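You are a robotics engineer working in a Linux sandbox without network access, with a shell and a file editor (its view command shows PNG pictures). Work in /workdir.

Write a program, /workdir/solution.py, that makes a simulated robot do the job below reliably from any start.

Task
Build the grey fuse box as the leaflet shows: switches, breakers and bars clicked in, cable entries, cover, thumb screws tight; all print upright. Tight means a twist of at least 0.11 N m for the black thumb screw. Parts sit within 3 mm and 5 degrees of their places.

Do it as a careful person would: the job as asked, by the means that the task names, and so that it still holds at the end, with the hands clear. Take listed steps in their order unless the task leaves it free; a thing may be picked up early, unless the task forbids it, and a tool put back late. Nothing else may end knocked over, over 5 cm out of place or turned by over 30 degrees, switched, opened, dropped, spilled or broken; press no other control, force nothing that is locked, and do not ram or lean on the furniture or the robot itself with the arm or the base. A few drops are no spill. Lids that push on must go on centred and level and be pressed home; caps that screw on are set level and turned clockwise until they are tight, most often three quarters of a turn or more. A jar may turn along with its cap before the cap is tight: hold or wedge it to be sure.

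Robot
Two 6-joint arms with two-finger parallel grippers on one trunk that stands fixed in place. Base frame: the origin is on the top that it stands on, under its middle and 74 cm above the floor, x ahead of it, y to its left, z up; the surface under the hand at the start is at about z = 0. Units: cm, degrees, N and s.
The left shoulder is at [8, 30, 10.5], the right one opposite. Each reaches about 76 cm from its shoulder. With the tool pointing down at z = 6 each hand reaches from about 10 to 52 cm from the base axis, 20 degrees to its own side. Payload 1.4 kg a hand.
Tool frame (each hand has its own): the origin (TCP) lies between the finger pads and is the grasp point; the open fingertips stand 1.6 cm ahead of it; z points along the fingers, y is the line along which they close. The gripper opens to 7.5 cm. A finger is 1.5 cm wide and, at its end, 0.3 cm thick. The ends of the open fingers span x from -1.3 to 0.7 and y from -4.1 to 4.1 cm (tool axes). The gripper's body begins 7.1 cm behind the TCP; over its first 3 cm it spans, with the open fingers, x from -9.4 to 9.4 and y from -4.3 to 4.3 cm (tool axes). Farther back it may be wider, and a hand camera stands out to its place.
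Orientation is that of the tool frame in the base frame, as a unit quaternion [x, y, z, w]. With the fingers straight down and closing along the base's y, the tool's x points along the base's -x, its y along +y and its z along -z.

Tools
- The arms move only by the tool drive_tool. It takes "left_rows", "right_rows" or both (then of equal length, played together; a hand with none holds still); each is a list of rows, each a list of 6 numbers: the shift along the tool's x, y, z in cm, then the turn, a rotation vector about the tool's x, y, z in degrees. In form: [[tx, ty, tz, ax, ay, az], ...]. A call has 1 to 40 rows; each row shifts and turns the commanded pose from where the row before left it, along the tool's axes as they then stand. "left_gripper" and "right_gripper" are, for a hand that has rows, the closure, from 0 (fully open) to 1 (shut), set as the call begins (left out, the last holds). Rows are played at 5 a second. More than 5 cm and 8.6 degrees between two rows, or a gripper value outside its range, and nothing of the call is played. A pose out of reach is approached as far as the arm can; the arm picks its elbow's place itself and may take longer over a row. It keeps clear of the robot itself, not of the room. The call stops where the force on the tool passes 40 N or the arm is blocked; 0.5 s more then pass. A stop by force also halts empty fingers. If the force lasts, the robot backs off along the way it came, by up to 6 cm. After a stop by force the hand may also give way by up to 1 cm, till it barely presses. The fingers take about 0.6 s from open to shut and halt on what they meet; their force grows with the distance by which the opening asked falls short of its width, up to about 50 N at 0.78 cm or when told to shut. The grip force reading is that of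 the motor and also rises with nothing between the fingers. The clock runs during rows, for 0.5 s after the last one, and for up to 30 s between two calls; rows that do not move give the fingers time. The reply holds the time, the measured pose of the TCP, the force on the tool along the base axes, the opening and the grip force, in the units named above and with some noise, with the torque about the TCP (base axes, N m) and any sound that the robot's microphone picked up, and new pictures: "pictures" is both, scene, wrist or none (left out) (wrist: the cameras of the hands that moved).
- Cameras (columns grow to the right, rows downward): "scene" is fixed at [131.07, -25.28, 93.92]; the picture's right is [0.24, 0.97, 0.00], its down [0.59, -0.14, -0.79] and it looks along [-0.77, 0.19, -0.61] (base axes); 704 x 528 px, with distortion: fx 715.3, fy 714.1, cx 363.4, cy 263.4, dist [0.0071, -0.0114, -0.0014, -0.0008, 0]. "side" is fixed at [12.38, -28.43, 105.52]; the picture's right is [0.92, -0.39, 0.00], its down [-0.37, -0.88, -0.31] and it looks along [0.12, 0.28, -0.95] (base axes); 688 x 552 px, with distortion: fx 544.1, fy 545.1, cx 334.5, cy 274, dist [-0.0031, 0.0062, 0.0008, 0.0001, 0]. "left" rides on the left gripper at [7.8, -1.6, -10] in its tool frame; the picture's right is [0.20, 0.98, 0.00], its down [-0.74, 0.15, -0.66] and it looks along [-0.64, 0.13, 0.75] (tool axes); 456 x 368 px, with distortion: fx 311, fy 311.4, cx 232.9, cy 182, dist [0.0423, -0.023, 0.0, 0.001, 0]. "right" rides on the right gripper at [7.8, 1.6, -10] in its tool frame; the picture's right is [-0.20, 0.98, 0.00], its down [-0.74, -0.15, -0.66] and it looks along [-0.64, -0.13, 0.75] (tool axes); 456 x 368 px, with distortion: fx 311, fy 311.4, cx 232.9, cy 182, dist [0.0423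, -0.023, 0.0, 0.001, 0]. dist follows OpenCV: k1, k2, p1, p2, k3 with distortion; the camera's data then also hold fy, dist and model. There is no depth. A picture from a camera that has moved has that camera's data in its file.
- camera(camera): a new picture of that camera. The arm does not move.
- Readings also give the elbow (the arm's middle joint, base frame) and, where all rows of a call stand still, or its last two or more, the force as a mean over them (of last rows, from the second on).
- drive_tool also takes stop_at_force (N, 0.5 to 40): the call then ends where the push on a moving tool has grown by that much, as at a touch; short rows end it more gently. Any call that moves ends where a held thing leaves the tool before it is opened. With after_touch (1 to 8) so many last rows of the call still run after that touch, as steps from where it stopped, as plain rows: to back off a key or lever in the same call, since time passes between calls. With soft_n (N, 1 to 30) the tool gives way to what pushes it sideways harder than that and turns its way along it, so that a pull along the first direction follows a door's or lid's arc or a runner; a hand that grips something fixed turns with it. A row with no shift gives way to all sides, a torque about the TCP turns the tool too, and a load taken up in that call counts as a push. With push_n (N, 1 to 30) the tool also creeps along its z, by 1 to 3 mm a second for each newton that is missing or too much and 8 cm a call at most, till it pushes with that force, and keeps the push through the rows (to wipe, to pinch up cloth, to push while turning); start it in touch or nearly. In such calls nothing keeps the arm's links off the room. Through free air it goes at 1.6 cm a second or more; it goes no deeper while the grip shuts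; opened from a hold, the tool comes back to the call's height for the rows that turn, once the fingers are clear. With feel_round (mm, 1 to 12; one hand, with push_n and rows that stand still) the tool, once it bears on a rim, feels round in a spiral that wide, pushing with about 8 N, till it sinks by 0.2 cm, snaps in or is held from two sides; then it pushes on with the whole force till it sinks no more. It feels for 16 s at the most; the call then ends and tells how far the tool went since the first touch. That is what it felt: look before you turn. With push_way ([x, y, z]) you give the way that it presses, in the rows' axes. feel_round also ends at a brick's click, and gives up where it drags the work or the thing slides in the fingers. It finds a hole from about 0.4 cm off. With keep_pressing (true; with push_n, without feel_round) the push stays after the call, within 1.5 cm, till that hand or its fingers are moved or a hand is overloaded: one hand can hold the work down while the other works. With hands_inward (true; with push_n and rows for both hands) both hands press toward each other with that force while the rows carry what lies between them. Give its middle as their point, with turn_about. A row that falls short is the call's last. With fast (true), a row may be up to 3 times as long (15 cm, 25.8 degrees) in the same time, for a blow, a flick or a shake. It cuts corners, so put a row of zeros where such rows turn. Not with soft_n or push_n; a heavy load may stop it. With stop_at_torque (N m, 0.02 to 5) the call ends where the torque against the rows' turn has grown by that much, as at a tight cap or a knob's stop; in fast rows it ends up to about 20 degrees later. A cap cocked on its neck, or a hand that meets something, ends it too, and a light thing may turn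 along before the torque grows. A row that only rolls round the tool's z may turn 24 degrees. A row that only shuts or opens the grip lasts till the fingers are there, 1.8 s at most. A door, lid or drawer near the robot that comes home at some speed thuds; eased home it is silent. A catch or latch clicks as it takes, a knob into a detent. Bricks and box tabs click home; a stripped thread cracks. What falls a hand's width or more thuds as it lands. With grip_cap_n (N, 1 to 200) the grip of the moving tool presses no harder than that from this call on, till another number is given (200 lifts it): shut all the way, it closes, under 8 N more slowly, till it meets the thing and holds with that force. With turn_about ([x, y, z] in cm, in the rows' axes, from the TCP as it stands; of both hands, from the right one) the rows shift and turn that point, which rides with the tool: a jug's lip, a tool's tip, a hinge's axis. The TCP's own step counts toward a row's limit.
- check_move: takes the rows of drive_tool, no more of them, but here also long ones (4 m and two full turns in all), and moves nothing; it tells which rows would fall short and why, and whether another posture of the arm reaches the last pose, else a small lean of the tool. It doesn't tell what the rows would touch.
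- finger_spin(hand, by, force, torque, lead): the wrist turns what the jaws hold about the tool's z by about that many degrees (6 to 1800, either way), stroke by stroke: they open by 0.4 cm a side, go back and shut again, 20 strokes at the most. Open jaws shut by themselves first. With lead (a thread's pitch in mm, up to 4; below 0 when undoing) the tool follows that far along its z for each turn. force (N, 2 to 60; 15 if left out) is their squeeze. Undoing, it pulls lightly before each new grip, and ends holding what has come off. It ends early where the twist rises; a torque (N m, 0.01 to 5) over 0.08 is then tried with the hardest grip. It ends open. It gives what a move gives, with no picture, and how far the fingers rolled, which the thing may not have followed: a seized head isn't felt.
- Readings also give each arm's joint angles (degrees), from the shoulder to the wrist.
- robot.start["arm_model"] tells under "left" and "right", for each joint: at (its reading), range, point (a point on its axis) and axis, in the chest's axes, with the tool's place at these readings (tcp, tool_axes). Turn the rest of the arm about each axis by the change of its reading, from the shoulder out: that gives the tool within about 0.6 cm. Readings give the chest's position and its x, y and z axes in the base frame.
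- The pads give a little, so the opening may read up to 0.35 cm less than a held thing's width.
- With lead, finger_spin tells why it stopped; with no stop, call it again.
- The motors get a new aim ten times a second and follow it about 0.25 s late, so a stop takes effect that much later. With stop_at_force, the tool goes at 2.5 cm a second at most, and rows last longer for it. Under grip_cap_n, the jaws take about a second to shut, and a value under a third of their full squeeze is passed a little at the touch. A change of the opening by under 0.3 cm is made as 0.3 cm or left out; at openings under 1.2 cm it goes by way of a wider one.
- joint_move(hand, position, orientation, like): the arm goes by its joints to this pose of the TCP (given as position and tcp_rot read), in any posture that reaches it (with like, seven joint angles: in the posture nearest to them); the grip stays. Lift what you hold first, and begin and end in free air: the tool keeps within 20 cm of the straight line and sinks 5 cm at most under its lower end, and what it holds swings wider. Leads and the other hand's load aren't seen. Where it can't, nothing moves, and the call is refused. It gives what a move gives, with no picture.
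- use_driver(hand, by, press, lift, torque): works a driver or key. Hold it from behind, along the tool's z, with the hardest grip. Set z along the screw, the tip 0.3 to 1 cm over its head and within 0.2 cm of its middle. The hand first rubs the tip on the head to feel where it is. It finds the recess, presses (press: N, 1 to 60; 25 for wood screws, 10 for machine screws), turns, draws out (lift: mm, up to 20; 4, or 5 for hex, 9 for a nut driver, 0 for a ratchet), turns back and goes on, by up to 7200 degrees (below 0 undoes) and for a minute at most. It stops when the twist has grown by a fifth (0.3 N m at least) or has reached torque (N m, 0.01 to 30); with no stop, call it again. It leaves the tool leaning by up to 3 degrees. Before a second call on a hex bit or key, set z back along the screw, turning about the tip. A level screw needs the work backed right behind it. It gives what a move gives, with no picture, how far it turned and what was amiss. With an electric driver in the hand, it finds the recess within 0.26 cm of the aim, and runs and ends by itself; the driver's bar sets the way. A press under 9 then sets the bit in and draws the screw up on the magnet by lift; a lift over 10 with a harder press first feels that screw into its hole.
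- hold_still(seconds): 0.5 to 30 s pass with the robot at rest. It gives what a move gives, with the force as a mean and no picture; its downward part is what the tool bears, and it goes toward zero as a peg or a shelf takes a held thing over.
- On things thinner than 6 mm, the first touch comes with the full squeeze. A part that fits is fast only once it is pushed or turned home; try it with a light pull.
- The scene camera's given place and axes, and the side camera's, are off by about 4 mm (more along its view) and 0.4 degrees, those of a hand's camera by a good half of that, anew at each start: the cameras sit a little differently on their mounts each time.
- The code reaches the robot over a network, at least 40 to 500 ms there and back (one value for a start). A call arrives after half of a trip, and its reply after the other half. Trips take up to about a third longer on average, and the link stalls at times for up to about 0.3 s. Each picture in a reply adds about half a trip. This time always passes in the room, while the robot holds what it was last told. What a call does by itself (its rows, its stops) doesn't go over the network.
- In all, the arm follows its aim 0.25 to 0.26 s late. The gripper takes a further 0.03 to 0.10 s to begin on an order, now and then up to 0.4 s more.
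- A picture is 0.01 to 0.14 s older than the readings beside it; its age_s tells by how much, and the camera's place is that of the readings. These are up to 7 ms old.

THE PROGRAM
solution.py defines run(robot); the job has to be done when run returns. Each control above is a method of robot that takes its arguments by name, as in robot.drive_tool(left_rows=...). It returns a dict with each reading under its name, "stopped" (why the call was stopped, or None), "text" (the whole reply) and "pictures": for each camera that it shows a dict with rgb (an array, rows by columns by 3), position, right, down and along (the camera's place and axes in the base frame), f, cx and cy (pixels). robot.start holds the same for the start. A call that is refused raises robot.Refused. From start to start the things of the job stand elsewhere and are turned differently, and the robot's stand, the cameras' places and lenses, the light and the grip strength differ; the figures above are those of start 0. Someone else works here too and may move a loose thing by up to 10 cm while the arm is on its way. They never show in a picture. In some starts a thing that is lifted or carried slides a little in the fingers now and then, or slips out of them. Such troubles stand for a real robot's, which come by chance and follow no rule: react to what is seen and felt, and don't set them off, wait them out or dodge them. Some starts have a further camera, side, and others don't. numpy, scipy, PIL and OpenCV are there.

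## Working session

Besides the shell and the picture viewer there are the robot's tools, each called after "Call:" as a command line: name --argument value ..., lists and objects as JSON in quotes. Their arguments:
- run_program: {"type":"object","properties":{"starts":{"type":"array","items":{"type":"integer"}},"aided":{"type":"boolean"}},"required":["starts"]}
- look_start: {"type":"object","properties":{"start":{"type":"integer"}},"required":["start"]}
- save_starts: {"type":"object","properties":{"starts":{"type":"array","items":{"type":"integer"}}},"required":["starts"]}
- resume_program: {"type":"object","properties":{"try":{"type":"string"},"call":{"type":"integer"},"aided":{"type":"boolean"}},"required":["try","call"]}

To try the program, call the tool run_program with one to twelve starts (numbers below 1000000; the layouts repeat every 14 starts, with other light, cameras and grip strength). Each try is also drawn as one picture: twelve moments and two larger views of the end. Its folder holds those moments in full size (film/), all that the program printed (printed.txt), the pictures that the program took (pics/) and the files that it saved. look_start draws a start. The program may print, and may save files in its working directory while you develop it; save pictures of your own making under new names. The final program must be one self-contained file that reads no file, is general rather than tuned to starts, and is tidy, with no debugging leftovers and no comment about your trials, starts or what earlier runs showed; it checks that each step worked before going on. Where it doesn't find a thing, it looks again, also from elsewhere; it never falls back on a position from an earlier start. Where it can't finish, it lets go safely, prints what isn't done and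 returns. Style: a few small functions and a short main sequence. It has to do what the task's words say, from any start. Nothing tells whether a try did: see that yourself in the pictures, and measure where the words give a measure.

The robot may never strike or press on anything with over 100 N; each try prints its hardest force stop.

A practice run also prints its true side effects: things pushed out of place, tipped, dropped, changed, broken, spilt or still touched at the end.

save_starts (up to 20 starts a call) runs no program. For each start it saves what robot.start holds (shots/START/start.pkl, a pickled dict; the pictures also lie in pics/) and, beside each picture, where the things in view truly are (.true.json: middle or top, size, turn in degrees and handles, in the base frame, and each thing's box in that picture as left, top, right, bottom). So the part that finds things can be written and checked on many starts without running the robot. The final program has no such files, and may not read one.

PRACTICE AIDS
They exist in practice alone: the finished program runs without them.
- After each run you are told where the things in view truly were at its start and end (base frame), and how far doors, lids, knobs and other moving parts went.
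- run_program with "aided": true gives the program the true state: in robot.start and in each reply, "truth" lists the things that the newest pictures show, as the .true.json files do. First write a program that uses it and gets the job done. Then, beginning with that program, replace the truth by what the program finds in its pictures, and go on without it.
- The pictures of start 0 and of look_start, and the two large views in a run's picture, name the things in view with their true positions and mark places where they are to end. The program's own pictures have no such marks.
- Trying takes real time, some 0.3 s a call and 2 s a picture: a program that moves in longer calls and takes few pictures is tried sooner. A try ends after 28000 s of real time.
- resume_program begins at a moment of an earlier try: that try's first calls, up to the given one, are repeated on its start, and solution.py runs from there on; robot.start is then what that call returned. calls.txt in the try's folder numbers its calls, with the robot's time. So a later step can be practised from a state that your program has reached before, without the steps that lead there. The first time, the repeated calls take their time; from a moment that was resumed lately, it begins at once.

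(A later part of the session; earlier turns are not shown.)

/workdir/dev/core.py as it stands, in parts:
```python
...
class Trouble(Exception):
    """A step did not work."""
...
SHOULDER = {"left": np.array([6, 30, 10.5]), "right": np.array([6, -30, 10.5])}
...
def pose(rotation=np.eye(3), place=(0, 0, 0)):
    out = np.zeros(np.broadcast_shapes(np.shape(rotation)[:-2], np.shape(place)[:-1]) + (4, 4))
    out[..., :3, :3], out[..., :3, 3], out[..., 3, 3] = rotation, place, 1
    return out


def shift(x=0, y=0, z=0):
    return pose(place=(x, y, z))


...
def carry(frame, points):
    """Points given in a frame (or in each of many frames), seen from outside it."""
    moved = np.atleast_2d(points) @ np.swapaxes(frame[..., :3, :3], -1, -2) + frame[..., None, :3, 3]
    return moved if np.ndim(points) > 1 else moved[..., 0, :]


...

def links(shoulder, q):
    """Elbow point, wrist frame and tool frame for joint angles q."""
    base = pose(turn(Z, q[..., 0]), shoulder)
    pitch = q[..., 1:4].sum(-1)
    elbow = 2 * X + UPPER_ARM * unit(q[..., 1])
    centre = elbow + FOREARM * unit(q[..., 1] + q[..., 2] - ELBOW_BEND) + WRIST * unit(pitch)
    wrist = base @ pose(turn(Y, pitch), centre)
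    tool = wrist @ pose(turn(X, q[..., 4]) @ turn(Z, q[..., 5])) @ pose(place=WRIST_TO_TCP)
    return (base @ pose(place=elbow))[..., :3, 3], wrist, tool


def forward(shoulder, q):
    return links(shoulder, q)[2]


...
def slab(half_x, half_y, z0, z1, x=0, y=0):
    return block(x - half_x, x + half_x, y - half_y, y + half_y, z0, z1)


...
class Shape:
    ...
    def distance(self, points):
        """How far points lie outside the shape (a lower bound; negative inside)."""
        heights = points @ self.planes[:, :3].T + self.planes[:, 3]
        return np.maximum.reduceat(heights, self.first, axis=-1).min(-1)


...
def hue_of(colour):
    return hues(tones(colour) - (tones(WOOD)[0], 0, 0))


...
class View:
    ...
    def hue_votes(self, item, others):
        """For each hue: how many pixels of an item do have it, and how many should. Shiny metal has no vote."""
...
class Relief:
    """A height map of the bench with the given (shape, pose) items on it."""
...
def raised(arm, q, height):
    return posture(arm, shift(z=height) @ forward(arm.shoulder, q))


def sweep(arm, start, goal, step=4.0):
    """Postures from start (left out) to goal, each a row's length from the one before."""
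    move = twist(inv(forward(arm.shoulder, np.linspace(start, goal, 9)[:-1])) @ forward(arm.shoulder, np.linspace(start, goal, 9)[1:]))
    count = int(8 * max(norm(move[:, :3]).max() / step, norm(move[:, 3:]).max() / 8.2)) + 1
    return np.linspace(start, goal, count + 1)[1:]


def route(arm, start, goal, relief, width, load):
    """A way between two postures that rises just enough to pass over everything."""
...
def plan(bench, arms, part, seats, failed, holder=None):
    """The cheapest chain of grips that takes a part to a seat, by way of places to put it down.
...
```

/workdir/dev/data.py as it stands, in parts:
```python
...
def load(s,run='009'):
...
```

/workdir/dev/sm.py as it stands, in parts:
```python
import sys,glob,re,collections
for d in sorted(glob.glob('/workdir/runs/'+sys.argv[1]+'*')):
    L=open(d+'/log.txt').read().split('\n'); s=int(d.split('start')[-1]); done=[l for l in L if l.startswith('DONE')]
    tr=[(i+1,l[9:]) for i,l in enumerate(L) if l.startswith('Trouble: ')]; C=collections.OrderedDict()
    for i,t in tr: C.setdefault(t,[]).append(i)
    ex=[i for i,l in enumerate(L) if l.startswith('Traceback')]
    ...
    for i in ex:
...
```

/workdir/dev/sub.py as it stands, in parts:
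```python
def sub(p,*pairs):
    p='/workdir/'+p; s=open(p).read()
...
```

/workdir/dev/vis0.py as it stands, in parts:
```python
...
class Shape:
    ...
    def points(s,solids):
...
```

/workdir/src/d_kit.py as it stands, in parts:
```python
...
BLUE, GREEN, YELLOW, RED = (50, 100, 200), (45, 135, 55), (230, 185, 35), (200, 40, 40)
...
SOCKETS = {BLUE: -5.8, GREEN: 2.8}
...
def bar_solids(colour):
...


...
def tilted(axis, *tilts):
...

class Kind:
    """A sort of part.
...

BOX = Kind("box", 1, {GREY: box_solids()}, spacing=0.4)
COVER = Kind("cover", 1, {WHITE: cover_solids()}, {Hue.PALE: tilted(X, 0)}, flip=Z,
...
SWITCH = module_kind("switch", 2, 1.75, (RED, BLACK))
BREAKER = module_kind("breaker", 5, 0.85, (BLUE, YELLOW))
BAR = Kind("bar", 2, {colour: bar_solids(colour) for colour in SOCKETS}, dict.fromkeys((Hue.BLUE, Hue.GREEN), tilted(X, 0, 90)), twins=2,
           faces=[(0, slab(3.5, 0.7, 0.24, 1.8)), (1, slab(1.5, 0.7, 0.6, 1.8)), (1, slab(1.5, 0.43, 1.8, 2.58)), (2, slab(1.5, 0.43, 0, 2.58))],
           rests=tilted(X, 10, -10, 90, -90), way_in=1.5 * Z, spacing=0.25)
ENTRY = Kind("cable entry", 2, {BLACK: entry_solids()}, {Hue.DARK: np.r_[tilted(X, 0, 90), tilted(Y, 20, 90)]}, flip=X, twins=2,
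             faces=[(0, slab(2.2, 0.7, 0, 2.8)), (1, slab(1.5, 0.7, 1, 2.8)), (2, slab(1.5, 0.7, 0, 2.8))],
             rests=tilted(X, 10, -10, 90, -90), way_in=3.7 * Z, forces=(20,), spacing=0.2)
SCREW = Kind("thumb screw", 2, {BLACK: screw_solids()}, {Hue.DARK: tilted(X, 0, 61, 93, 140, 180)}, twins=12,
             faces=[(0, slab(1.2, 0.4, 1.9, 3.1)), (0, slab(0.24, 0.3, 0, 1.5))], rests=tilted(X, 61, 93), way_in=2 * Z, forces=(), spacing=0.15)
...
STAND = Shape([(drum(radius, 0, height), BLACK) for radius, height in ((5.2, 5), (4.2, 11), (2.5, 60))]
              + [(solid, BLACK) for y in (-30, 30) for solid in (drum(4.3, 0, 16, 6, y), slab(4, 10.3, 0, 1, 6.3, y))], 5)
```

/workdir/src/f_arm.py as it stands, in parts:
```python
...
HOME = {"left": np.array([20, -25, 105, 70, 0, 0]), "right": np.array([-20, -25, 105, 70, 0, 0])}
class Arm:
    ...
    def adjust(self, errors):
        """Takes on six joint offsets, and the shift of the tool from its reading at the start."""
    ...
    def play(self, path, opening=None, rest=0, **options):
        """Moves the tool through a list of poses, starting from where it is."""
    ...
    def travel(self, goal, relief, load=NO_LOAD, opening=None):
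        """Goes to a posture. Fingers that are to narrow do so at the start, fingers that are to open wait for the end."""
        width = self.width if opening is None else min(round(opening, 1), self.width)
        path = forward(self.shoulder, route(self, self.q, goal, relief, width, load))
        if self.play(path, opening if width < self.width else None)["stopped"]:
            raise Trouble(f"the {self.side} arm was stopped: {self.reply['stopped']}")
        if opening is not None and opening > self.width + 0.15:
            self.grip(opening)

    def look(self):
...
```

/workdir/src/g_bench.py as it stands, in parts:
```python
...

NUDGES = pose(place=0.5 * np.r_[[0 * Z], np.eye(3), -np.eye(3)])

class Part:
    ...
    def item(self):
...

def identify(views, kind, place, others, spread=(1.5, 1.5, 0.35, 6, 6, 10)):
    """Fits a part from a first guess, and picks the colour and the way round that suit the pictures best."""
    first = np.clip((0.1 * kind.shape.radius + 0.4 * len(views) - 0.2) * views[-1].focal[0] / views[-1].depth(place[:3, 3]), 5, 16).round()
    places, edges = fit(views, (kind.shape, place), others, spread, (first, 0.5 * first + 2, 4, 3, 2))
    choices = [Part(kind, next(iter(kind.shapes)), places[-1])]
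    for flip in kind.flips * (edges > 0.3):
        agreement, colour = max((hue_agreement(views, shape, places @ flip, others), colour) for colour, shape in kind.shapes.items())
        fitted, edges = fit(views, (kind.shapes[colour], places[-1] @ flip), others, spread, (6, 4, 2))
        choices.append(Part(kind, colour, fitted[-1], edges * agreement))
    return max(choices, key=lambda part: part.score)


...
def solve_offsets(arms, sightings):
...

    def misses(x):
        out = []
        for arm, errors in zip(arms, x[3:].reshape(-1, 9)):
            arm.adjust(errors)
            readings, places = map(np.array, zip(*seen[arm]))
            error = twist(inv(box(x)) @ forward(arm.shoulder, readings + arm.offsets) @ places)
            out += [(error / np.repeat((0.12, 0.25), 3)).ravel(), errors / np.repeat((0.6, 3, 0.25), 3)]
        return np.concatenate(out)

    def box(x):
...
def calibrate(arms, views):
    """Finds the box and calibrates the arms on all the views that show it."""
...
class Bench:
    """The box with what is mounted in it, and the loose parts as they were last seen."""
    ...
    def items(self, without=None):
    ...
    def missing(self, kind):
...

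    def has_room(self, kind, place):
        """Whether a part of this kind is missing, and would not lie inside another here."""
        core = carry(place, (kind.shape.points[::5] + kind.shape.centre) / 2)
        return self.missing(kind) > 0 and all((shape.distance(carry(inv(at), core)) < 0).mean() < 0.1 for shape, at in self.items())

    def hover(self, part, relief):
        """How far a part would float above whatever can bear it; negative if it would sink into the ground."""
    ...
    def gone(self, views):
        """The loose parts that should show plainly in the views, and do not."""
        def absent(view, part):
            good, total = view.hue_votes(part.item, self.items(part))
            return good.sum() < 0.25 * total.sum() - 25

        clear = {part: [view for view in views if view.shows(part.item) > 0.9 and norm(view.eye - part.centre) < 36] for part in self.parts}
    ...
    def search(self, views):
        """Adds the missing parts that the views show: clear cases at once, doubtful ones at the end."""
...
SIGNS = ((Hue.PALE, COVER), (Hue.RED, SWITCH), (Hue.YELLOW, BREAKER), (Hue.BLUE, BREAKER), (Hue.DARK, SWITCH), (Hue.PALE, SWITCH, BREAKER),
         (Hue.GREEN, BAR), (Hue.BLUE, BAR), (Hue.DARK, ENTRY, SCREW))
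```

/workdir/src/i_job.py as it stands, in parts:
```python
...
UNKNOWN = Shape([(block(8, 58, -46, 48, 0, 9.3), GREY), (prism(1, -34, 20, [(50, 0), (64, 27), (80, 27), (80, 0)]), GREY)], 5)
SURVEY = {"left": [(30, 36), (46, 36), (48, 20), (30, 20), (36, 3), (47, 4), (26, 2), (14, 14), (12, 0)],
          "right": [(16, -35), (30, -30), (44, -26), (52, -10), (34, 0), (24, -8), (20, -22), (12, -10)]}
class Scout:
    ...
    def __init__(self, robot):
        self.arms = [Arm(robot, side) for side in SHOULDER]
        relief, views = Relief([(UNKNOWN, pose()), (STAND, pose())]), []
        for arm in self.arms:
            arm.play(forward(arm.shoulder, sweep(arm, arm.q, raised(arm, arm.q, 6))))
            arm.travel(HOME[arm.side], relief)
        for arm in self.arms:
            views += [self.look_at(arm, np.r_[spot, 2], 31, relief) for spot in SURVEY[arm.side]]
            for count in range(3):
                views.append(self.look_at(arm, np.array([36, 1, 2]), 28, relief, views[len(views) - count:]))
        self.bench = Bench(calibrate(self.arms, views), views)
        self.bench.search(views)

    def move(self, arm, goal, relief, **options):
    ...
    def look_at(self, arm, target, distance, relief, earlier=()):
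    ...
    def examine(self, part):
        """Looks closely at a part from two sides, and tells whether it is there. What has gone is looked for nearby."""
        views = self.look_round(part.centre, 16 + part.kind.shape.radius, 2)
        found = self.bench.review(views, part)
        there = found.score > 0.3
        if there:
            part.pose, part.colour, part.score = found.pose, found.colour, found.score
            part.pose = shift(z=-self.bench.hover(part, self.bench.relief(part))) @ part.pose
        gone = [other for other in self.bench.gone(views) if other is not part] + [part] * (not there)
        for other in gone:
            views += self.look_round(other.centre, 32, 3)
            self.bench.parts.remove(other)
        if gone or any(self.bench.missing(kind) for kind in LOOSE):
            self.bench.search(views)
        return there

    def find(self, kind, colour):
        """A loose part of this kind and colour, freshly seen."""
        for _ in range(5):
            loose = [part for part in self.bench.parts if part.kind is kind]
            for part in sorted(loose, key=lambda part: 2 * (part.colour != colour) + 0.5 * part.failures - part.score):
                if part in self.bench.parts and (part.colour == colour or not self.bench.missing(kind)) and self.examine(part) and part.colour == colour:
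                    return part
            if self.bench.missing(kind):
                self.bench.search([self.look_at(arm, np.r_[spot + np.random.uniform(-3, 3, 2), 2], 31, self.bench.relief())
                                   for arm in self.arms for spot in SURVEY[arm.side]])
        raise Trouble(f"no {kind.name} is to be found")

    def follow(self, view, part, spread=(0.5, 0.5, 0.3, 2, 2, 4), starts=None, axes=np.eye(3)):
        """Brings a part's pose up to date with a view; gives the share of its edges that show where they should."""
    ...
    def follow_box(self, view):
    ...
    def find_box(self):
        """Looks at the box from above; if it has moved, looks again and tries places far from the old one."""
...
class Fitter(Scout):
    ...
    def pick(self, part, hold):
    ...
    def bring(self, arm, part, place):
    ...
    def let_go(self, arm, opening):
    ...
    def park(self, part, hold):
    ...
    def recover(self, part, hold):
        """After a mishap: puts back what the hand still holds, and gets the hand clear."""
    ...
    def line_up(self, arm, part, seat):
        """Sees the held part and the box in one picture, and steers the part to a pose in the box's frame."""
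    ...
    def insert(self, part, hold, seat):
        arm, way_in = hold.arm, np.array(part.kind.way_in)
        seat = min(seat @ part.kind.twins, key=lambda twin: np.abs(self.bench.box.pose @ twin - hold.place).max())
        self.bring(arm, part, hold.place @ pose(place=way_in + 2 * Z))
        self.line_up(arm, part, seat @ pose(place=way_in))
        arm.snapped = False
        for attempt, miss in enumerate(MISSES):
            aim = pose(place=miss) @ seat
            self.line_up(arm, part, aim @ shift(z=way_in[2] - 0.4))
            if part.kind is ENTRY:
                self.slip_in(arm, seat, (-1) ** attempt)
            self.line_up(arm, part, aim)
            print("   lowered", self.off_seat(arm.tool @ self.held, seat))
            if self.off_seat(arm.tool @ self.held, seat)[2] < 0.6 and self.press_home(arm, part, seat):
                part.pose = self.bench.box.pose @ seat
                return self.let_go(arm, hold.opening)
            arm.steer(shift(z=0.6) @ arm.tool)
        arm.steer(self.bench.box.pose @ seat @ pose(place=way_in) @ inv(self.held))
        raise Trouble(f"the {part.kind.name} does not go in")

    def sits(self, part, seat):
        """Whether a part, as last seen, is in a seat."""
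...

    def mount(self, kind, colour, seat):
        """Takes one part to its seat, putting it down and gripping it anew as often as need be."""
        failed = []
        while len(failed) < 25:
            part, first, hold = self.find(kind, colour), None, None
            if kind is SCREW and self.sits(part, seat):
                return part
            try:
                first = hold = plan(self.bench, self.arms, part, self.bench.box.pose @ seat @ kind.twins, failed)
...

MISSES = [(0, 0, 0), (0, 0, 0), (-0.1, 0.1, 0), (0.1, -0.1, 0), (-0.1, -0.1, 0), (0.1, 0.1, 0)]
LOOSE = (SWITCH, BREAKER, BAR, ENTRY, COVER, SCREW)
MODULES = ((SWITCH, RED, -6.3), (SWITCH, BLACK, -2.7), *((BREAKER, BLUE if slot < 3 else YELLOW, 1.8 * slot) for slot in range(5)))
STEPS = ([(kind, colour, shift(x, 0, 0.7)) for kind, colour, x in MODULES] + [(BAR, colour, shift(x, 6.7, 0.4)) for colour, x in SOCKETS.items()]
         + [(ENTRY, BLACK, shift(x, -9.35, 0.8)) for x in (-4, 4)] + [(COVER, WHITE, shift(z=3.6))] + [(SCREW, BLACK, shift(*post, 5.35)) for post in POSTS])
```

```bash
cd /workdir; dev/py - <<'E'
from rig import *
for d in sorted(glob.glob('runs/01[6-9]_*')+glob.glob('runs/020*')):
    f=sorted(glob.glob(d+'/ck*.pkl'))
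    if not f: continue
    D=pickle.load(open(f[0],'rb')); out=[]
    for a in D['arms']:
        sw=forward(np.zeros(3),a['first']+a['offsets'])-forward(np.zeros(3),a['first'])
        e=np.r_[a['offsets'],a['shoulder']-SHOULDER[a['side']]+sw[:3,3]]/np.repeat((0.6,3,0.25),3); out.append(e.round(1))
    print(d[5:],*out)
E
cat dev/data.py | head -40; cat dev/sub.py; grep -n "BAR" dev/*.py | grep -v "core.py" | cut -c1-120 | head -20
```

```text
016_start197 [ 1.  -0.5  0.5  0.   0.6  0.1  0.6  0.5  0.2] [ 0.7  0.2  0.5  0.3  1.   0.5 -0.6 -0.5  0.6]
016_start199 [ 0.1 -0.2  0.2 -0.5 -0.5 -0.3 -0.2  0.5  0. ] [-0.6 -0.3  0.3 -0.4  0.1 -0.2  0.2 -0.5 -0.3]
016_start201 [ 0.7 -0.8  0.2 -0.   0.2 -0.  -0.1  0.1  0.2] [-0.9 -0.6  1.2  0.9 -0.3 -1.1  0.1 -0.1  0.2]
016_start202 [ 0.3 -0.5  0.7  0.8 -0.1 -1.1 -0.   0.9  0.4] [-0.3  0.   0.3  1.7  0.8 -1.1  0.  -0.9  0.5]
016_start203 [-1.   0.3 -0.1  1.3 -0.6 -1.3 -0.1  0.9  1.1] [ 0.6  0.5  0.7 -1.8  0.7  0.8  0.1 -0.9 -0.4]
016_start205 [ 0.1 -0.2  0.1  0.9 -0.1  0.8 -0.3  0.6  0.7] [-1.4  0.1  0.1 -0.7 -0.4 -0.8  0.3 -0.6  0.1]
017_start211 [ 0.6  0.3  0.8 -0.1  0.6 -0.1  0.5  0.4 -0.1] [ 0.7 -0.5  0.4  0.5  1.   0.4 -0.5 -0.4  1.2]
017_start216 [ 1.  -1.2  0.4  1.1 -0.1 -0.8  0.1  0.4  0.5] [-0.4 -0.7  0.2  1.9  0.8 -1.1 -0.1 -0.4  0.7]
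017_start219 [-0.1  0.1  0.2  0.9 -0.   0.8 -0.3  0.3  0.5] [-0.6  0.1  0.1 -0.8 -0.4 -0.6  0.3 -0.3  0.4]
018_start280 [ 0.3 -0.3  0.3  1.5 -0.1  0.3 -0.   0.2  0.8] [-0.3 -0.1  1.6 -1.9  0.   0.3  0.  -0.2 -1. ]
018_start281 [ 1.1 -1.3  0.4  0.1  0.4 -0.   0.5  0.3  0.7] [ 0.4 -0.6  0.2  0.5  1.1  0.4 -0.5 -0.3  1.1]
018_start282 [ 0.6 -0.4 -0.1  0.5 -0.  -0.8 -0.1  0.6  0.5] [-0.9  0.5  0.2  1.5 -0.1 -0.1  0.1 -0.6  0.9]
018_start283 [ 0.3 -0.3 -0.2 -0.5 -0.6 -0.3 -0.1  0.6  0.3] [-0.6 -0.   0.3 -0.4  0.2 -0.3  0.1 -0.6  0. ]
018_start284 [-0.3 -0.9  0.6 -0.5 -0.4  0.5 -0.   0.8  0.2] [ 0.2  1.2  0.3 -2.6  0.8  0.1  0.  -0.8 -0.1]
018_start285 [ 0.7 -0.8  0.4 -0.1  0.2  0.1 -0.1  0.2  0.2] [-1.1 -0.8  1.1  1.  -0.3 -1.   0.1 -0.2  0.3]
019_start294 [ 0.5 -0.4  0.1  1.6 -0.1  0.3  0.   0.1  0.9] [-0.4 -0.   1.3 -1.9  0.1  0.4 -0.  -0.1 -0.8]
019_start295 [ 0.9 -0.7  0.5  0.   0.5  0.   0.5  0.3  0.3] [ 0.5 -0.5  0.2  0.4  1.1  0.5 -0.5 -0.3  0.8]
019_start296 [ 0.3 -0.7  0.2  0.5  0.  -0.9 -0.1  0.2  0.3] [-0.6 -0.3  0.1  1.6 -0.1  0.   0.1 -0.2  1.1]
019_start297 [ 0.2 -0.7 -0.2 -0.4 -0.7 -0.3 -0.1  0.7  0.6] [-0.7 -0.2  0.2 -0.3  0.2 -0.3  0.1 -0.7  0.1]
019_start298 [-0.1 -0.9  0.4 -0.4 -0.4  0.4 -0.   0.6  0.2] [ 0.1  0.2 -0.  -2.4  0.8 -0.1  0.  -0.6  0.3]
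019_start299 [ 0.8 -1.   0.4 -0.1  0.2 -0.  -0.1  0.2  0.2] [-1.1 -0.7  1.4  0.9 -0.3 -1.   0.1 -0.2  0. ]
020_start308 [ 0.   0.1  0.3  1.5 -0.1  0.2 -0.1  0.3  0.7] [-0.2  0.   1.3 -2.   0.   0.5  0.1 -0.3 -1. ]
020_start309 [ 0.8 -1.   0.5  0.1  0.5 -0.1  0.5  0.4  0.4] [ 0.5 -0.9  0.4  0.4  1.1  0.4 -0.5 -0.4  0.9]
020_start310 [ 0.2 -0.7 -0.1  0.5 -0.  -0.8 -0.1  0.3  0.4] [-0.5  0.3  0.2  1.4 -0.2 -0.1  0.1 -0.3  0.5]
020_start311 [ 0.3 -0.4  0.1 -0.5 -0.6 -0.3 -0.1  0.5  0.3] [-0.7  0.1  0.3 -0.3  0.2 -0.2  0.1 -0.5  0. ]
020_start312 [-0.3 -1.5  0.2 -0.3 -0.4  0.4  0.   0.5  0.2] [ 0.3  0.7 -0.  -2.5  0.7  0.1 -0.  -0.5 -0.3]
from dv import *
STARTS=[112,114,115,116,117,119,120,121,122,123,124,125]
def tp(t): return pose(turn(Z,t['yaw']),np.array(t['centre'])-[0,0,t['size'][2]/2])
class Stub:
    adjust=Arm.adjust; q=Arm.q; tool=Arm.tool
    def may_take(s,p): return True
def load(s,run='009'):
    A={};V=[]
    for f in sorted(glob.glob(f'/workdir/runs/{run}_start{s}/v*.pkl')):
        d=NS(**pickle.load(open(f,'rb')))
        if d.side not in A:
            a=A[d.side]=Stub(); a.side=d.side; a.offsets=np.zeros(6); a.mount=d.mount; a.shoulder=SHOULDER[d.side]; a.first=joints(a.shoulder,tool(SHOULDER[d.side]*[1,1,0]+[34,0,11]))
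        a=A[d.side]; a.reading=d.reading; a.width=d.width
        v=View(d.pic,a); v.name=f'{s}:{f[-6:-4]}'; v.s=s; V.append(v)
    return list(A.values()),V
NAME={'grey fuse box':BOX,'white fuse box cover':COVER,'switch':SWITCH,'breaker':BREAKER,' bar':BAR,'entry':ENTRY,'screw':SCREW}
def kind_of(t): return next((k for n,k in NAME.items() if t['name'].endswith(n)),None)
def truebox(s): return tp([t for t in alltruth(s) if 'grey fuse' in t['name']][0])
def match(p,s,box=None):
    T=p.pose if box is None else truebox(s)@inv(box)@p.pose; c=carry(T,p.kind.shape.centre)
    t=min([t for t in alltruth(s) if kind_of(t) is p.kind],key=lambda t:norm(c-t['centre']))
    return t,c-t['centre'],np.degrees(np.arccos(T[2,2])),np.degrees(np.arctan2(T[1,0],T[0,0]))
CN={RED:'red',BLACK:'black',BLUE:'blue',GREEN:'green',YELLOW:'yellow',WHITE:'white'}
def sub(p,*pairs):
    p='/workdir/'+p; s=open(p).read()
    for a,b in pairs:
        assert a in s,(p,a); s=s.replace(a,b)
    open(p,'w').write(s)
dev/data.py:16:NAME={'grey fuse box':BOX,'white fuse box cover':COVER,'switch':SWITCH,'breaker':BREAKER,' bar':BAR,'entr
```

```bash
cd /workdir; cp -r src /tmp/src_020; dev/py - <<'E'
from sub import sub
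sub('src/d_kit.py',('''BOX = Kind("box"''','''def bar_kind(name, colour):
    faces = [(0, slab(3.5, 0.7, 0.24, 1.8)), (1, slab(1.5, 0.7, 0.6, 1.8)), (1, slab(1.5, 0.43, 1.8, 2.58)), (2, slab(1.5, 0.43, 0, 2.58))]
    return Kind(name, 1, {colour: bar_solids(colour)}, {hue_of(colour).item(): tilted(X, 0, 90)}, twins=2,
                faces=faces, rests=tilted(X, 10, -10, 90, -90), way_in=1.5 * Z, spacing=0.25)


BOX = Kind("box"'''),
('''BAR = Kind("bar", 2, {colour: bar_solids(colour) for colour in SOCKETS}, dict.fromkeys((Hue.BLUE, Hue.GREEN), tilted(X, 0, 90)), twins=2,
           faces=[(0, slab(3.5, 0.7, 0.24, 1.8)), (1, slab(1.5, 0.7, 0.6, 1.8)), (1, slab(1.5, 0.43, 1.8, 2.58)), (2, slab(1.5, 0.43, 0, 2.58))],
           rests=tilted(X, 10, -10, 90, -90), way_in=1.5 * Z, spacing=0.25)
''','''BARS = {BLUE: bar_kind("neutral bar", BLUE), GREEN: bar_kind("earth bar", GREEN)}
'''))
sub('src/g_bench.py',('(Hue.GREEN, BAR), (Hue.BLUE, BAR)','(Hue.GREEN, BARS[GREEN]), (Hue.BLUE, BARS[BLUE])'),
('''    def has_room(self, kind, place):
        """Whether a part of this kind is missing, and would not lie inside another here."""
        core = carry(place, (kind.shape.points[::5] + kind.shape.centre) / 2)
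        return self.missing(kind) > 0 and all((shape.distance(carry(inv(at), core)) < 0).mean() < 0.1 for shape, at in self.items())
''','''    def has_room(self, kind, place):
        """Whether a part of this kind is missing, and would not lie inside another here."""
        return self.missing(kind) > 0 and not any(overlap((kind.shape, place), item) > 0.1 for item in self.items())
'''),
('''def identify(''','''def overlap(item, other):
    """The share of an item's core that lies inside another item."""
    core = (item[0].points[::5] + item[0].centre) / 2
    return (other[0].distance(carry(inv(other[1]) @ item[1], core)) < 0).mean()


def identify('''),
('''        def absent(view, part):
            good, total = view.hue_votes(part.item, self.items(part))
            return good.sum() < 0.25 * total.sum() - 25
''','''        def absent(view, part):
            votes = (view.hue_votes((part.item[0], place), self.items(part)).sum(1) for place in NUDGES @ part.pose)
            return all(good < 0.25 * total - 25 for good, total in votes)
'''),
('''    misses(x)
    return box(x)
''','''    misses(x)
    if np.abs(x[3:].reshape(-1, 9) / ARM_ERRORS).max() > 5:
        raise Trouble("the sightings of the fuse box disagree")
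    return box(x)
'''),('errors / np.repeat((0.6, 3, 0.25), 3)','errors / ARM_ERRORS'),
('''NUDGES =''','''ARM_ERRORS = np.repeat((0.6, 3, 0.25), 3)
NUDGES ='''))
sub('src/f_arm.py',('''        path = forward(self.shoulder, route(self, self.q, goal, relief, width, load))
        if self.play(path, opening if width < self.width else None)["stopped"]:''','''        try:
            way = route(self, self.q, goal, relief, width, load)
        except Trouble:
            way = np.concatenate([route(self, *leg, relief, width, load) for leg in ((self.q, HOME[self.side]), (HOME[self.side], goal))])
        if self.play(forward(self.shoulder, way), opening if width < self.width else None)["stopped"]:'''))
sub('src/i_job.py',('''        relief, views = Relief([(UNKNOWN, pose()), (STAND, pose())]), []
        for arm in self.arms:
            arm.play(forward(arm.shoulder, sweep(arm, arm.q, raised(arm, arm.q, 6))))
            arm.travel(HOME[arm.side], relief)
        for arm in self.arms:
            views += [self.look_at(arm, np.r_[spot, 2], 31, relief) for spot in SURVEY[arm.side]]
            for count in range(3):
                views.append(self.look_at(arm, np.array([36, 1, 2]), 28, relief, views[len(views) - count:]))
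        self.bench = Bench(calibrate(self.arms, views), views)
        self.bench.search(views)
''','''        self.mishaps = Trouble, robot.Refused

    def survey(self, relief, scatter=0):
        """Views of the whole bench, and more of its middle from different sides."""
        views = []
        for arm in self.arms:
            for spot in SURVEY[arm.side]:
                views.append(self.look_at(arm, np.r_[spot + np.random.uniform(-scatter, scatter, 2), 2], 31, relief))
            for count in range(3):
                views.append(self.look_at(arm, np.array([36, 1, 2]), 28, relief, views[len(views) - count:]))
        return views

    def explore(self):
        """Finds the box, calibrates the arms on it and finds the parts."""
        relief = Relief([(UNKNOWN, pose()), (STAND, pose())])
        for arm in self.arms:
            arm.play(forward(arm.shoulder, sweep(arm, arm.q, raised(arm, arm.q, 6))))
            arm.travel(HOME[arm.side], relief)
        for scatter in range(4):
            try:
                views = self.survey(relief, scatter)
                self.bench = Bench(calibrate(self.arms, views), views)
                return self.bench.search(views)
            except self.mishaps as trouble:
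                print("Looking again:", trouble)
                for arm in self.arms:
                    arm.adjust(np.zeros(9))
        raise Trouble("the fuse box is not to be found")
'''),
('''            part.pose = shift(z=-self.bench.hover(part, self.bench.relief(part))) @ part.pose
''','''            self.bench.parts = [other for other in self.bench.parts if other is part or overlap(other.item, part.item) < 0.3]
            part.pose = shift(z=-self.bench.hover(part, self.bench.relief(part))) @ part.pose
'''),
('''        """A loose part of this kind and colour, freshly seen."""
        for _ in range(5):
''','''        """A loose part of this kind and colour, freshly seen. If there is none, all doubtful parts are sought anew."""
        for attempt in range(3):
'''),
('''            if self.bench.missing(kind):
                self.bench.search([self.look_at(arm, np.r_[spot + np.random.uniform(-3, 3, 2), 2], 31, self.bench.relief())
                                   for arm in self.arms for spot in SURVEY[arm.side]])
''','''            if attempt or self.bench.missing(kind):
                views = self.survey(self.bench.relief(), 3)
                self.bench.parts = [part for part in self.bench.parts if not attempt or part.kind is not kind and part.score > 0.6]
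                self.bench.search(views)
'''),
('''        self.bring(arm, part, hold.place @ pose(place=way_in + 2 * Z))
        self.line_up(arm, part, seat @ pose(place=way_in))
        arm.snapped = False
''','''        self.bring(arm, part, hold.place @ pose(place=way_in + 2 * Z))
        self.line_up(arm, part, seat @ pose(place=way_in))
'''),
('''LOOSE = (SWITCH, BREAKER, BAR, ENTRY''','''LOOSE = (SWITCH, BREAKER, *BARS.values(), ENTRY'''),('[(BAR, colour, shift','[(BARS[colour], colour, shift'))
s=open('/workdir/src/i_job.py').read(); a=s.index('    def mount('); b=s.index('MISSES = [')
s=s[:a]+'''    def advance(self, part, seat, tried):
        """Takes a part to its seat, or else to where it can be gripped better; tells whether it is now seated."""
        seats = self.bench.box.pose @ seat @ part.kind.twins
        first = hold = plan(self.bench, self.arms, part, seats, tried)
        arm = hold.arm
        try:
            self.pick(part, hold)
            hold, arm.snapped = plan(self.bench, self.arms, part, seats, tried, arm), False
            if not hold.seat:
                return self.park(part, hold)
            self.insert(part, hold, seat)
        except self.mishaps as trouble:
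            print("Trouble:", trouble)
            part.failures += 1
            if hold.seat and arm.snapped:
                self.let_go(arm, hold.opening)
            else:
                self.recover(part, first)
        finally:
            tried.append(hold.tool)
        if hold.seat:
            view = arm.look()
            self.follow_box(view)
            part.pose = self.bench.box.pose @ seat if arm.snapped else part.pose
            self.follow(view, part)
            return arm.snapped or len(part.kind.forces) < 2 and part.score > 0.3 and self.sits(part, seat)

    def mount(self, kind, colour, seat):
        """Takes one part to its seat, putting it down and gripping it anew as often as need be."""
        tried = []
        for _ in range(25):
            try:
                part = self.find(kind, colour)
                if kind is SCREW and self.sits(part, seat) or self.advance(part, seat, tried):
                    return part
                if part.failures:
                    self.find_box()
            except self.mishaps as trouble:
                print("Trouble:", trouble)
                self.find_box()
        raise Trouble(f"the {kind.name} could not be mounted")


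'''+s[b:]
open('/workdir/src/i_job.py','w').write(s)
sub('dev/data.py',("' bar':BAR,","'neutral bar':BARS[BLUE],'earth bar':BARS[GREEN],"))
E
grep -n "self.bench.join\|def build" src/j_main.py
```

```text
52:    def build(self, kind, colour, seat):
57:        self.bench.join(part, seat)
```

Call:
run_program --starts '[328,329,330,331,332,333]' --aided true

```text
start 328: the program ran to its end; ended at 1713 s after 1058 calls; force stops 1, the hardest at 40 N; side effects: none; picture: runs/021_start328/film.png
truly, at the start (base frame, cm): black cable entry middle [17.9, 0.9, 1.4], turned 109.0 degrees; black cable entry middle [22.5, -13.9, 2.6], turned 157.0 degrees; white fuse box cover middle [41.9, -28.6, 3.3], turned -176.0 degrees; red main switch middle [41.5, 23.6, 5.0], turned -90.0 degrees; black trip switch middle [41.5, 16.6, 5.0], turned -90.0 degrees; blue circuit breaker middle [28.5, 15.6, 5.0], turned -90.0 degrees; blue circuit breaker middle [28.5, 25.2, 5.0], turned -90.0 degrees; blue circuit breaker middle [28.5, 30.0, 5.0], turned -90.0 degrees; yellow circuit breaker middle [28.5, 20.4, 5.0], turned -90.0 degrees; yellow circuit breaker middle [28.5, 34.8, 5.0], turned -90.0 degrees; blue neutral bar middle [38.8, 30.0, 1.9], turned 28.0 degrees; green earth bar middle [46.8, 35.9, 1.9], turned 133.0 degrees; black thumb screw middle [17.9, -33.2, 0.9], turned 168.0 degrees; black thumb screw middle [16.8, -14.4, 1.3], turned 152.0 degrees; grey fuse box middle [36.0, 0.0, 4.2], turned -90.0 degrees; fuse box kit board middle [36.0, 0.0, 1.5], turned -90.0 degrees
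truly, at the end (base frame, cm): black cable entry middle [17.9, 0.9, 1.4], turned 109.0 degrees; black cable entry middle [22.5, -13.9, 2.6], turned 157.0 degrees; white fuse box cover middle [37.6, -0.5, 6.9], turned -88.0 degrees; red main switch middle [41.5, 23.6, 5.0], turned -90.0 degrees; black trip switch middle [41.5, 16.6, 5.0], turned -90.0 degrees; blue circuit breaker middle [28.5, 15.6, 5.0], turned -90.0 degrees; blue circuit breaker middle [28.5, 25.2, 5.0], turned -90.0 degrees; blue circuit breaker middle [28.5, 30.0, 5.0], turned -90.0 degrees; yellow circuit breaker middle [28.5, 20.4, 5.0], turned -90.0 degrees; yellow circuit breaker middle [28.5, 34.8, 5.0], turned -90.0 degrees; blue neutral bar middle [38.8, 30.0, 1.9], turned 28.0 degrees; green earth bar middle [46.8, 35.9, 1.9], turned 133.0 degrees; black thumb screw middle [30.4, 8.7, 7.5], turned -178.0 degrees; black thumb screw middle [2.0, 5.1, 1.3], turned 47.0 degrees; fuse box kit board middle [36.0, 0.0, 1.5], turned -90.0 degrees; grey fuse box middle [36.0, 0.0, 4.2], turned -90.0 degrees

start 329: the program ran to its end; ended at 1238 s after 742 calls; force stops 0; side effects: none; picture: runs/021_start329/film.png
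truly, at the start (base frame, cm): black cable entry middle [20.4, -12.2, 2.0], turned -131.0 degrees; black cable entry middle [22.3, 2.8, 2.6], turned 41.0 degrees; white fuse box cover middle [39.5, -26.0, 3.3], turned -90.0 degrees; red main switch middle [51.7, 26.0, 2.6], turned 0.0 degrees; black trip switch middle [38.3, 16.9, 3.0], turned 114.0 degrees; blue circuit breaker middle [28.5, 15.6, 5.0], turned -90.0 degrees; blue circuit breaker middle [28.5, 25.2, 5.0], turned -90.0 degrees; blue circuit breaker middle [28.5, 30.0, 5.0], turned -90.0 degrees; yellow circuit breaker middle [28.5, 20.4, 5.0], turned -90.0 degrees; yellow circuit breaker middle [28.5, 34.8, 5.0], turned -90.0 degrees; blue neutral bar middle [39.1, 29.8, 1.9], turned 168.0 degrees; green earth bar middle [47.8, 35.5, 1.9], turned -164.0 degrees; black thumb screw middle [25.0, -24.8, 2.5], turned 48.0 degrees; black thumb screw middle [21.8, -19.9, 1.5], turned -170.0 degrees; fuse box leaflet middle [62.9, -9.1, 13.3], turned -88.0 degrees; grey fuse box middle [36.0, 0.0, 4.2], turned -90.0 degrees
truly, at the end (base frame, cm): black cable entry middle [19.3, -11.0, 0.7], turned -128.0 degrees; black cable entry middle [22.3, 2.8, 2.6], turned 41.0 degrees; white fuse box cover middle [35.0, 0.3, 6.9], turned -101.0 degrees; red main switch middle [51.9, 26.0, 2.6], turned 0.0 degrees; black trip switch middle [38.4, 17.1, 3.0], turned 118.0 degrees; blue circuit breaker middle [28.5, 15.6, 5.0], turned -90.0 degrees; blue circuit breaker middle [28.5, 25.2, 5.0], turned -90.0 degrees; blue circuit breaker middle [28.5, 30.0, 5.0], turned -90.0 degrees; yellow circuit breaker middle [28.5, 20.4, 5.0], turned -90.0 degrees; yellow circuit breaker middle [28.5, 34.8, 5.0], turned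 -90.0 degrees; blue neutral bar middle [39.1, 29.8, 1.9], turned 168.0 degrees; green earth bar middle [47.8, 35.5, 1.9], turned -164.0 degrees; black thumb screw middle [29.9, 11.0, 7.5], turned 140.0 degrees; black thumb screw middle [40.1, -10.3, 7.5], turned 107.0 degrees; grey fuse box middle [35.0, 0.4, 4.2], turned -101.0 degrees; fuse box kit board middle [36.0, 0.0, 1.5], turned -90.0 degrees

start 330: the program ran to its end; ended at 1803 s after 1844 calls; force stops 0; side effects: none; picture: runs/021_start330/film.png
truly, at the start (base frame, cm): black cable entry middle [19.7, -37.1, 1.4], turned 49.0 degrees; black cable entry middle [20.0, 7.1, 0.7], turned 72.0 degrees; white fuse box cover middle [39.5, -26.0, 3.3], turned -90.0 degrees; red main switch middle [41.5, 23.6, 5.0], turned -90.0 degrees; black trip switch middle [42.7, 17.7, 3.0], turned 114.0 degrees; blue circuit breaker middle [28.5, 15.6, 5.0], turned -90.0 degrees; blue circuit breaker middle [28.5, 25.2, 5.0], turned -90.0 degrees; blue circuit breaker middle [28.5, 30.0, 5.0], turned -90.0 degrees; yellow circuit breaker middle [28.5, 20.4, 5.0], turned -90.0 degrees; yellow circuit breaker middle [28.5, 34.8, 5.0], turned -90.0 degrees; blue neutral bar middle [51.7, 29.8, 1.5], turned 173.0 degrees; green earth bar middle [48.2, 34.4, 1.9], turned 179.0 degrees; black thumb screw middle [20.6, -23.8, 1.3], turned 126.0 degrees; black thumb screw middle [21.4, -29.3, 1.4], turned -39.0 degrees; grey fuse box middle [36.0, 0.0, 4.2], turned -90.0 degrees; fuse box kit board middle [36.0, 0.0, 1.5], turned -90.0 degrees
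truly, at the end (base frame, cm): black cable entry middle [19.7, -37.1, 1.4], turned 49.0 degrees; black cable entry middle [19.9, 7.1, 0.7], turned 72.0 degrees; white fuse box cover middle [36.6, -0.4, 6.9], turned -89.0 degrees; red main switch middle [41.5, 23.6, 5.0], turned -90.0 degrees; black trip switch middle [42.8, 17.7, 3.0], turned 116.0 degrees; blue circuit breaker middle [28.5, 15.6, 5.0], turned -90.0 degrees; blue circuit breaker middle [28.5, 25.2, 5.0], turned -90.0 degrees; blue circuit breaker middle [28.5, 30.0, 5.0], turned -90.0 degrees; yellow circuit breaker middle [28.5, 20.4, 5.0], turned -90.0 degrees; yellow circuit breaker middle [28.5, 34.8, 5.0], turned -90.0 degrees; blue neutral bar middle [51.8, 29.8, 1.5], turned 173.0 degrees; green earth bar middle [48.2, 34.4, 1.9], turned 179.0 degrees; black thumb screw middle [29.3, 6.9, 8.7], turned -22.0 degrees; black thumb screw middle [26.4, -15.3, 2.1], turned 173.0 degrees; fuse box kit board middle [36.0, 0.0, 1.5], turned -90.0 degrees; grey fuse box middle [36.1, 0.0, 4.2], turned -90.0 degrees
truly, parts that move: white mailer left front ear turns from 90 (shut) to 0 (open) degrees: -0 at the start, -0 to -0 on the way, -0 at the end; white mailer front wall turns from 90 (shut) to 0 (open) degrees: 0 at the start, 0 to 0 on the way, 0 at the end

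start 331: the program ran to its end; ended at 382 s after 237 calls; force stops 0; side effects: none; picture: runs/021_start331/film.png
truly, at the start (base frame, cm): black cable entry middle [18.9, -6.6, 1.4], turned -5.0 degrees; black cable entry middle [17.2, -28.9, 1.4], turned 144.0 degrees; white fuse box cover middle [39.5, -21.0, 3.3], turned -90.0 degrees; red main switch middle [51.9, 27.5, 2.5], turned 0.0 degrees; black trip switch middle [51.3, 16.9, 2.7], turned 0.0 degrees; blue circuit breaker middle [28.5, 20.6, 5.0], turned -90.0 degrees; blue circuit breaker middle [28.5, 30.2, 5.0], turned -90.0 degrees; blue circuit breaker middle [28.5, 35.0, 5.0], turned -90.0 degrees; yellow circuit breaker middle [28.5, 25.4, 5.0], turned -90.0 degrees; yellow circuit breaker middle [28.5, 39.8, 5.0], turned -90.0 degrees; blue neutral bar middle [45.3, 35.1, 1.9], turned -24.0 degrees; green earth bar middle [36.4, 40.6, 1.9], turned -106.0 degrees; black thumb screw middle [20.0, -8.8, 1.3], turned 42.0 degrees; black thumb screw middle [25.7, -16.0, 2.5], turned -117.0 degrees; grey fuse box middle [36.0, 5.0, 4.2], turned -90.0 degrees; fuse box kit board middle [36.0, 5.0, 1.5], turned -90.0 degrees
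truly, at the end (base frame, cm): black cable entry middle [18.9, -6.6, 1.4], turned -5.0 degrees; black cable entry middle [17.2, -28.9, 1.4], turned 144.0 degrees; white fuse box cover middle [35.9, 4.8, 6.9], turned -90.0 degrees; red main switch middle [51.9, 27.5, 2.5], turned 0.0 degrees; black trip switch middle [51.3, 16.9, 2.7], turned 0.0 degrees; blue circuit breaker middle [28.5, 20.6, 5.0], turned -90.0 degrees; blue circuit breaker middle [28.5, 30.2, 5.0], turned -90.0 degrees; blue circuit breaker middle [28.5, 35.0, 5.0], turned -90.0 degrees; yellow circuit breaker middle [28.5, 25.4, 5.0], turned -90.0 degrees; yellow circuit breaker middle [28.5, 39.8, 5.0], turned -90.0 degrees; blue neutral bar middle [45.3, 35.1, 1.9], turned -24.0 degrees; green earth bar middle [36.4, 40.6, 1.9], turned -106.0 degrees; black thumb screw middle [20.0, -8.8, 1.3], turned 42.0 degrees; black thumb screw middle [24.9, 15.2, 2.8], turned -141.0 degrees; grey fuse box middle [36.0, 5.0, 4.2], turned -90.0 degrees; fuse box kit board middle [36.0, 5.0, 1.5], turned -90.0 degrees

start 332: the program ran to its end; ended at 367 s after 231 calls; force stops 0; side effects: unit screw is still touched; picture: runs/021_start332/film.png
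truly, at the start (base frame, cm): black cable entry middle [19.2, -31.1, 0.7], turned -64.0 degrees; black cable entry middle [16.1, -23.7, 1.4], turned 19.0 degrees; white fuse box cover middle [39.5, -26.0, 3.3], turned -90.0 degrees; red main switch middle [41.5, 23.6, 5.0], turned -90.0 degrees; black trip switch middle [51.3, 2.5, 2.7], turned 0.0 degrees; blue circuit breaker middle [28.5, 15.6, 5.0], turned -90.0 degrees; blue circuit breaker middle [28.5, 25.2, 5.0], turned -90.0 degrees; blue circuit breaker middle [28.5, 30.0, 5.0], turned -90.0 degrees; yellow circuit breaker middle [28.5, 20.4, 5.0], turned -90.0 degrees; yellow circuit breaker middle [28.5, 34.8, 5.0], turned -90.0 degrees; blue neutral bar middle [48.9, 27.1, 1.9], turned -112.0 degrees; green earth bar middle [48.1, 36.5, 1.9], turned 172.0 degrees; black thumb screw middle [18.0, -3.4, 1.3], turned -81.0 degrees; black thumb screw middle [15.5, -20.4, 0.9], turned 20.0 degrees; fuse box kit board middle [36.0, 0.0, 1.5], turned -90.0 degrees; grey fuse box middle [36.0, 0.0, 4.2], turned -90.0 degrees
truly, at the end (base frame, cm): black cable entry middle [19.2, -31.1, 0.7], turned -64.0 degrees; black cable entry middle [16.1, -23.7, 1.4], turned 19.0 degrees; white fuse box cover middle [36.1, -0.2, 6.9], turned -90.0 degrees; red main switch middle [41.5, 23.6, 5.0], turned -90.0 degrees; black trip switch middle [51.3, 2.5, 2.7], turned 0.0 degrees; blue circuit breaker middle [28.5, 15.6, 5.0], turned -90.0 degrees; blue circuit breaker middle [28.5, 25.2, 5.0], turned -90.0 degrees; blue circuit breaker middle [28.5, 30.0, 5.0], turned -90.0 degrees; yellow circuit breaker middle [28.5, 20.4, 5.0], turned -90.0 degrees; yellow circuit breaker middle [28.5, 34.8, 5.0], turned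 -90.0 degrees; blue neutral bar middle [48.9, 27.1, 1.9], turned -112.0 degrees; green earth bar middle [48.1, 36.5, 1.9], turned 172.0 degrees; black thumb screw middle [24.3, 37.9, 20.4], turned 10.0 degrees; fuse box kit board middle [36.0, 0.0, 1.5], turned -90.0 degrees; grey fuse box middle [36.0, 0.0, 4.2], turned -90.0 degrees

start 333: the program ran to its end; ended at 398 s after 420 calls; force stops 0; side effects: none; picture: runs/021_start333/film.png
truly, at the start (base frame, cm): black cable entry middle [18.2, 14.6, 1.4], turned 55.0 degrees; black cable entry middle [15.7, -37.5, 1.4], turned -50.0 degrees; white fuse box cover middle [39.5, -26.0, 3.3], turned -90.0 degrees; red main switch middle [41.5, 23.6, 5.0], turned -90.0 degrees; black trip switch middle [51.6, 16.7, 2.6], turned 0.0 degrees; blue circuit breaker middle [28.5, 15.6, 5.0], turned -90.0 degrees; blue circuit breaker middle [28.5, 25.2, 5.0], turned -90.0 degrees; blue circuit breaker middle [28.5, 30.0, 5.0], turned -90.0 degrees; yellow circuit breaker middle [28.5, 20.4, 5.0], turned -90.0 degrees; yellow circuit breaker middle [28.5, 34.8, 5.0], turned -90.0 degrees; blue neutral bar middle [46.8, 29.5, 1.9], turned -24.0 degrees; green earth bar middle [38.6, 37.0, 1.9], turned 137.0 degrees; black thumb screw middle [24.7, -16.8, 2.5], turned 34.0 degrees; black thumb screw middle [21.3, -15.2, 1.4], turned -42.0 degrees; grey fuse box middle [36.0, 0.0, 4.2], turned -90.0 degrees; fuse box kit board middle [36.0, 0.0, 1.5], turned -90.0 degrees
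truly, at the end (base frame, cm): black cable entry middle [18.2, 14.6, 1.4], turned 55.0 degrees; black cable entry middle [15.7, -37.5, 1.4], turned -50.0 degrees; white fuse box cover middle [36.8, -0.5, 6.9], turned -91.0 degrees; red main switch middle [41.5, 23.6, 5.0], turned -90.0 degrees; black trip switch middle [51.7, 16.7, 2.6], turned 0.0 degrees; blue circuit breaker middle [28.5, 15.6, 5.0], turned -90.0 degrees; blue circuit breaker middle [28.5, 25.2, 5.0], turned -90.0 degrees; blue circuit breaker middle [28.5, 30.0, 5.0], turned -90.0 degrees; yellow circuit breaker middle [28.5, 20.4, 5.0], turned -90.0 degrees; yellow circuit breaker middle [28.5, 34.8, 5.0], turned -90.0 degrees; blue neutral bar middle [46.7, 29.5, 1.9], turned -24.0 degrees; green earth bar middle [38.6, 37.0, 1.9], turned 137.0 degrees; black thumb screw middle [30.1, 9.3, 7.5], turned 12.0 degrees; black thumb screw middle [37.1, -32.1, 2.1], turned -14.0 degrees; fuse box kit board middle [36.0, 0.0, 1.5], turned -90.0 degrees; grey fuse box middle [36.0, 0.0, 4.2], turned -90.0 degrees
```

```bash
cd /workdir; dev/py dev/sm.py 021; grep -h "STALL" runs/021_start329/log.txt | cut -c1-170 | head -30; grep -v "^$" /tmp/ps.log | sed -n 100,122p
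```

```text
328 L6 done 1 141s picks 8 | the thumb screw does not go in [237, 383, 645]; the fuse box is not where it was [398, 661]; the thumb screw is not rightly in the finger [502]
    EXC line 1080 core.Trouble: the fuse box is not where it was
329 L7 done 3 1234s picks 5 | 
330 L8 done 1 131s picks 17 | the thumb screw does not go in [245, 555, 789, 921]; the fuse box is not where it was [570, 934, 1076, 1222]; no way to take the thumb screw to its place [602, 1815]
    EXC line 1898 core.Trouble: the screw's head is not between the fingers
331 L9 done 1 182s picks 3 | 
    EXC line 218 core.Trouble: the screw's head is not between the fingers
332 L10 done 1 179s picks 3 | 
    EXC line 209 core.Trouble: the screw's head is not between the fingers
333 L11 done 1 122s picks 4 | no way to take the thumb screw to its place [137]
    EXC line 339 core.Trouble: the fuse box is not where it was
   STALL start [ 0.   -0.08 -0.02]
   STALL stop 0.1 went 1.5 tq [ 0.05 -0.15 -0.08] F [ 1.4 -0.6  1.1] stopped in row 3 (left hand): the torque grew by the amount asked; the commanded pose is now the meas
   STALL stop 0.15 went 2.2 tq [-0.09 -0.06 -0.27] F [ 3.7 -0.7  2.1] stopped in row 3 (left hand): the torque grew by the amount asked; the commanded pose is now the mea
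   STALL stop 0.2 went 3.5 tq [-0.03 -0.2  -0.15] F [ 1.1 -0.7  0.2] stopped in row 3 (left hand): the torque grew by the amount asked; the commanded pose is now the meas
   STALL stop 0.25 went 3.0 tq [-0.04 -0.19 -0.14] F [2.1 0.6 1.1] stopped in row 3 (left hand): the torque grew by the amount asked; the commanded pose is now the measur
   STALL stop 0.3 went 4.9 tq [-0.08 -0.08 -0.18] F [ 2.3 -0.2  1. ] stopped in row 3 (left hand): the torque grew by the amount asked; the commanded pose is now the meas
   STALL stop 0.4 went 5.9 tq [ 0.05 -0.27 -0.14] F [ 1.5 -0.7  1. ] stopped in row 3 (left hand): the torque grew by the amount asked; the commanded pose is now the meas
   STALL stop 0.5 went 3.4 tq [-0.04 -0.06 -0.21] F [ 3.  -0.3  1.6] stopped in row 3 (left hand): the torque grew by the amount asked; the commanded pose is now the meas
   STALL stop 0.7 went 23.7 tq [-0.06 -0.13 -0.08] F [ 0.9 -0.4  0.4] stopped in row 8 (left hand): the torque grew by the amount asked; the commanded pose is now the mea
   STALL start [ 0.04 -0.02  0.  ]
   STALL stop 0.1 went 2.3 tq [-0.14  0.01 -0.15] F [-4.7 -0.6 -0.6] stopped in row 3 (right hand): the torque grew by the amount asked; the commanded pose is now the mea
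   STALL stop 0.15 went 2.2 tq [-0.14 -0.12 -0.09] F [-4.7 -1.5 -0.1] stopped in row 3 (right hand): the torque grew by the amount asked; the commanded pose is now the me
   STALL stop 0.2 went 3.3 tq [-0.12  0.01 -0.19] F [-4.3 -2.2  0.8] stopped in row 3 (right hand): the torque grew by the amount asked; the commanded pose is now the mea
   STALL stop 0.25 went 4.7 tq [-0.11  0.04 -0.14] F [-2.8 -1.2 -0.3] stopped in row 3 (right hand): the torque grew by the amount asked; the commanded pose is now the me
   STALL stop 0.3 went 2.9 tq [-0.1   0.09 -0.1 ] F [-3.  -0.3 -0.6] stopped in row 3 (right hand): the torque grew by the amount asked; the commanded pose is now the mea
   STALL stop 0.4 went 11.3 tq [-0.07  0.3  -0.07] F [4.3 2.9 0.4] stopped in row 5 (right hand): the torque grew by the amount asked; the commanded pose is now the measu
   STALL stop 0.5 went 6.5 tq [-0.05  0.03 -0.09] F [-1.5  0.2 -1.2] stopped in row 3 (right hand): the torque grew by the amount asked; the commanded pose is now the mea
   STALL stop 0.7 went 12.5 tq [ 0.09  0.08 -0.03] F [-0.4 -0.9 -0.7] stopped in row 5 (right hand): the torque grew by the amount asked; the commanded pose is now the me
19620  0.3   28172 /process_api --firecracker-init --addr 0.0.0.0:2024 --max-ws-buffer-siz
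04:13:50
Mem:            3984        1498        2296          13         427        2485
  RSS %CPU ELAPSED CMD
19924  0.3   28232 /process_api --firecracker-init --addr 0.0.0.0:2024 --max-ws-buffer-siz
04:14:50
Mem:            3984        1514        2281          13         427        2470
  RSS %CPU ELAPSED CMD
19824  0.3   28292 /process_api --firecracker-init --addr 0.0.0.0:2024 --max-ws-buffer-siz
04:15:50
Mem:            3984        1366        2435          13         421        2618
```

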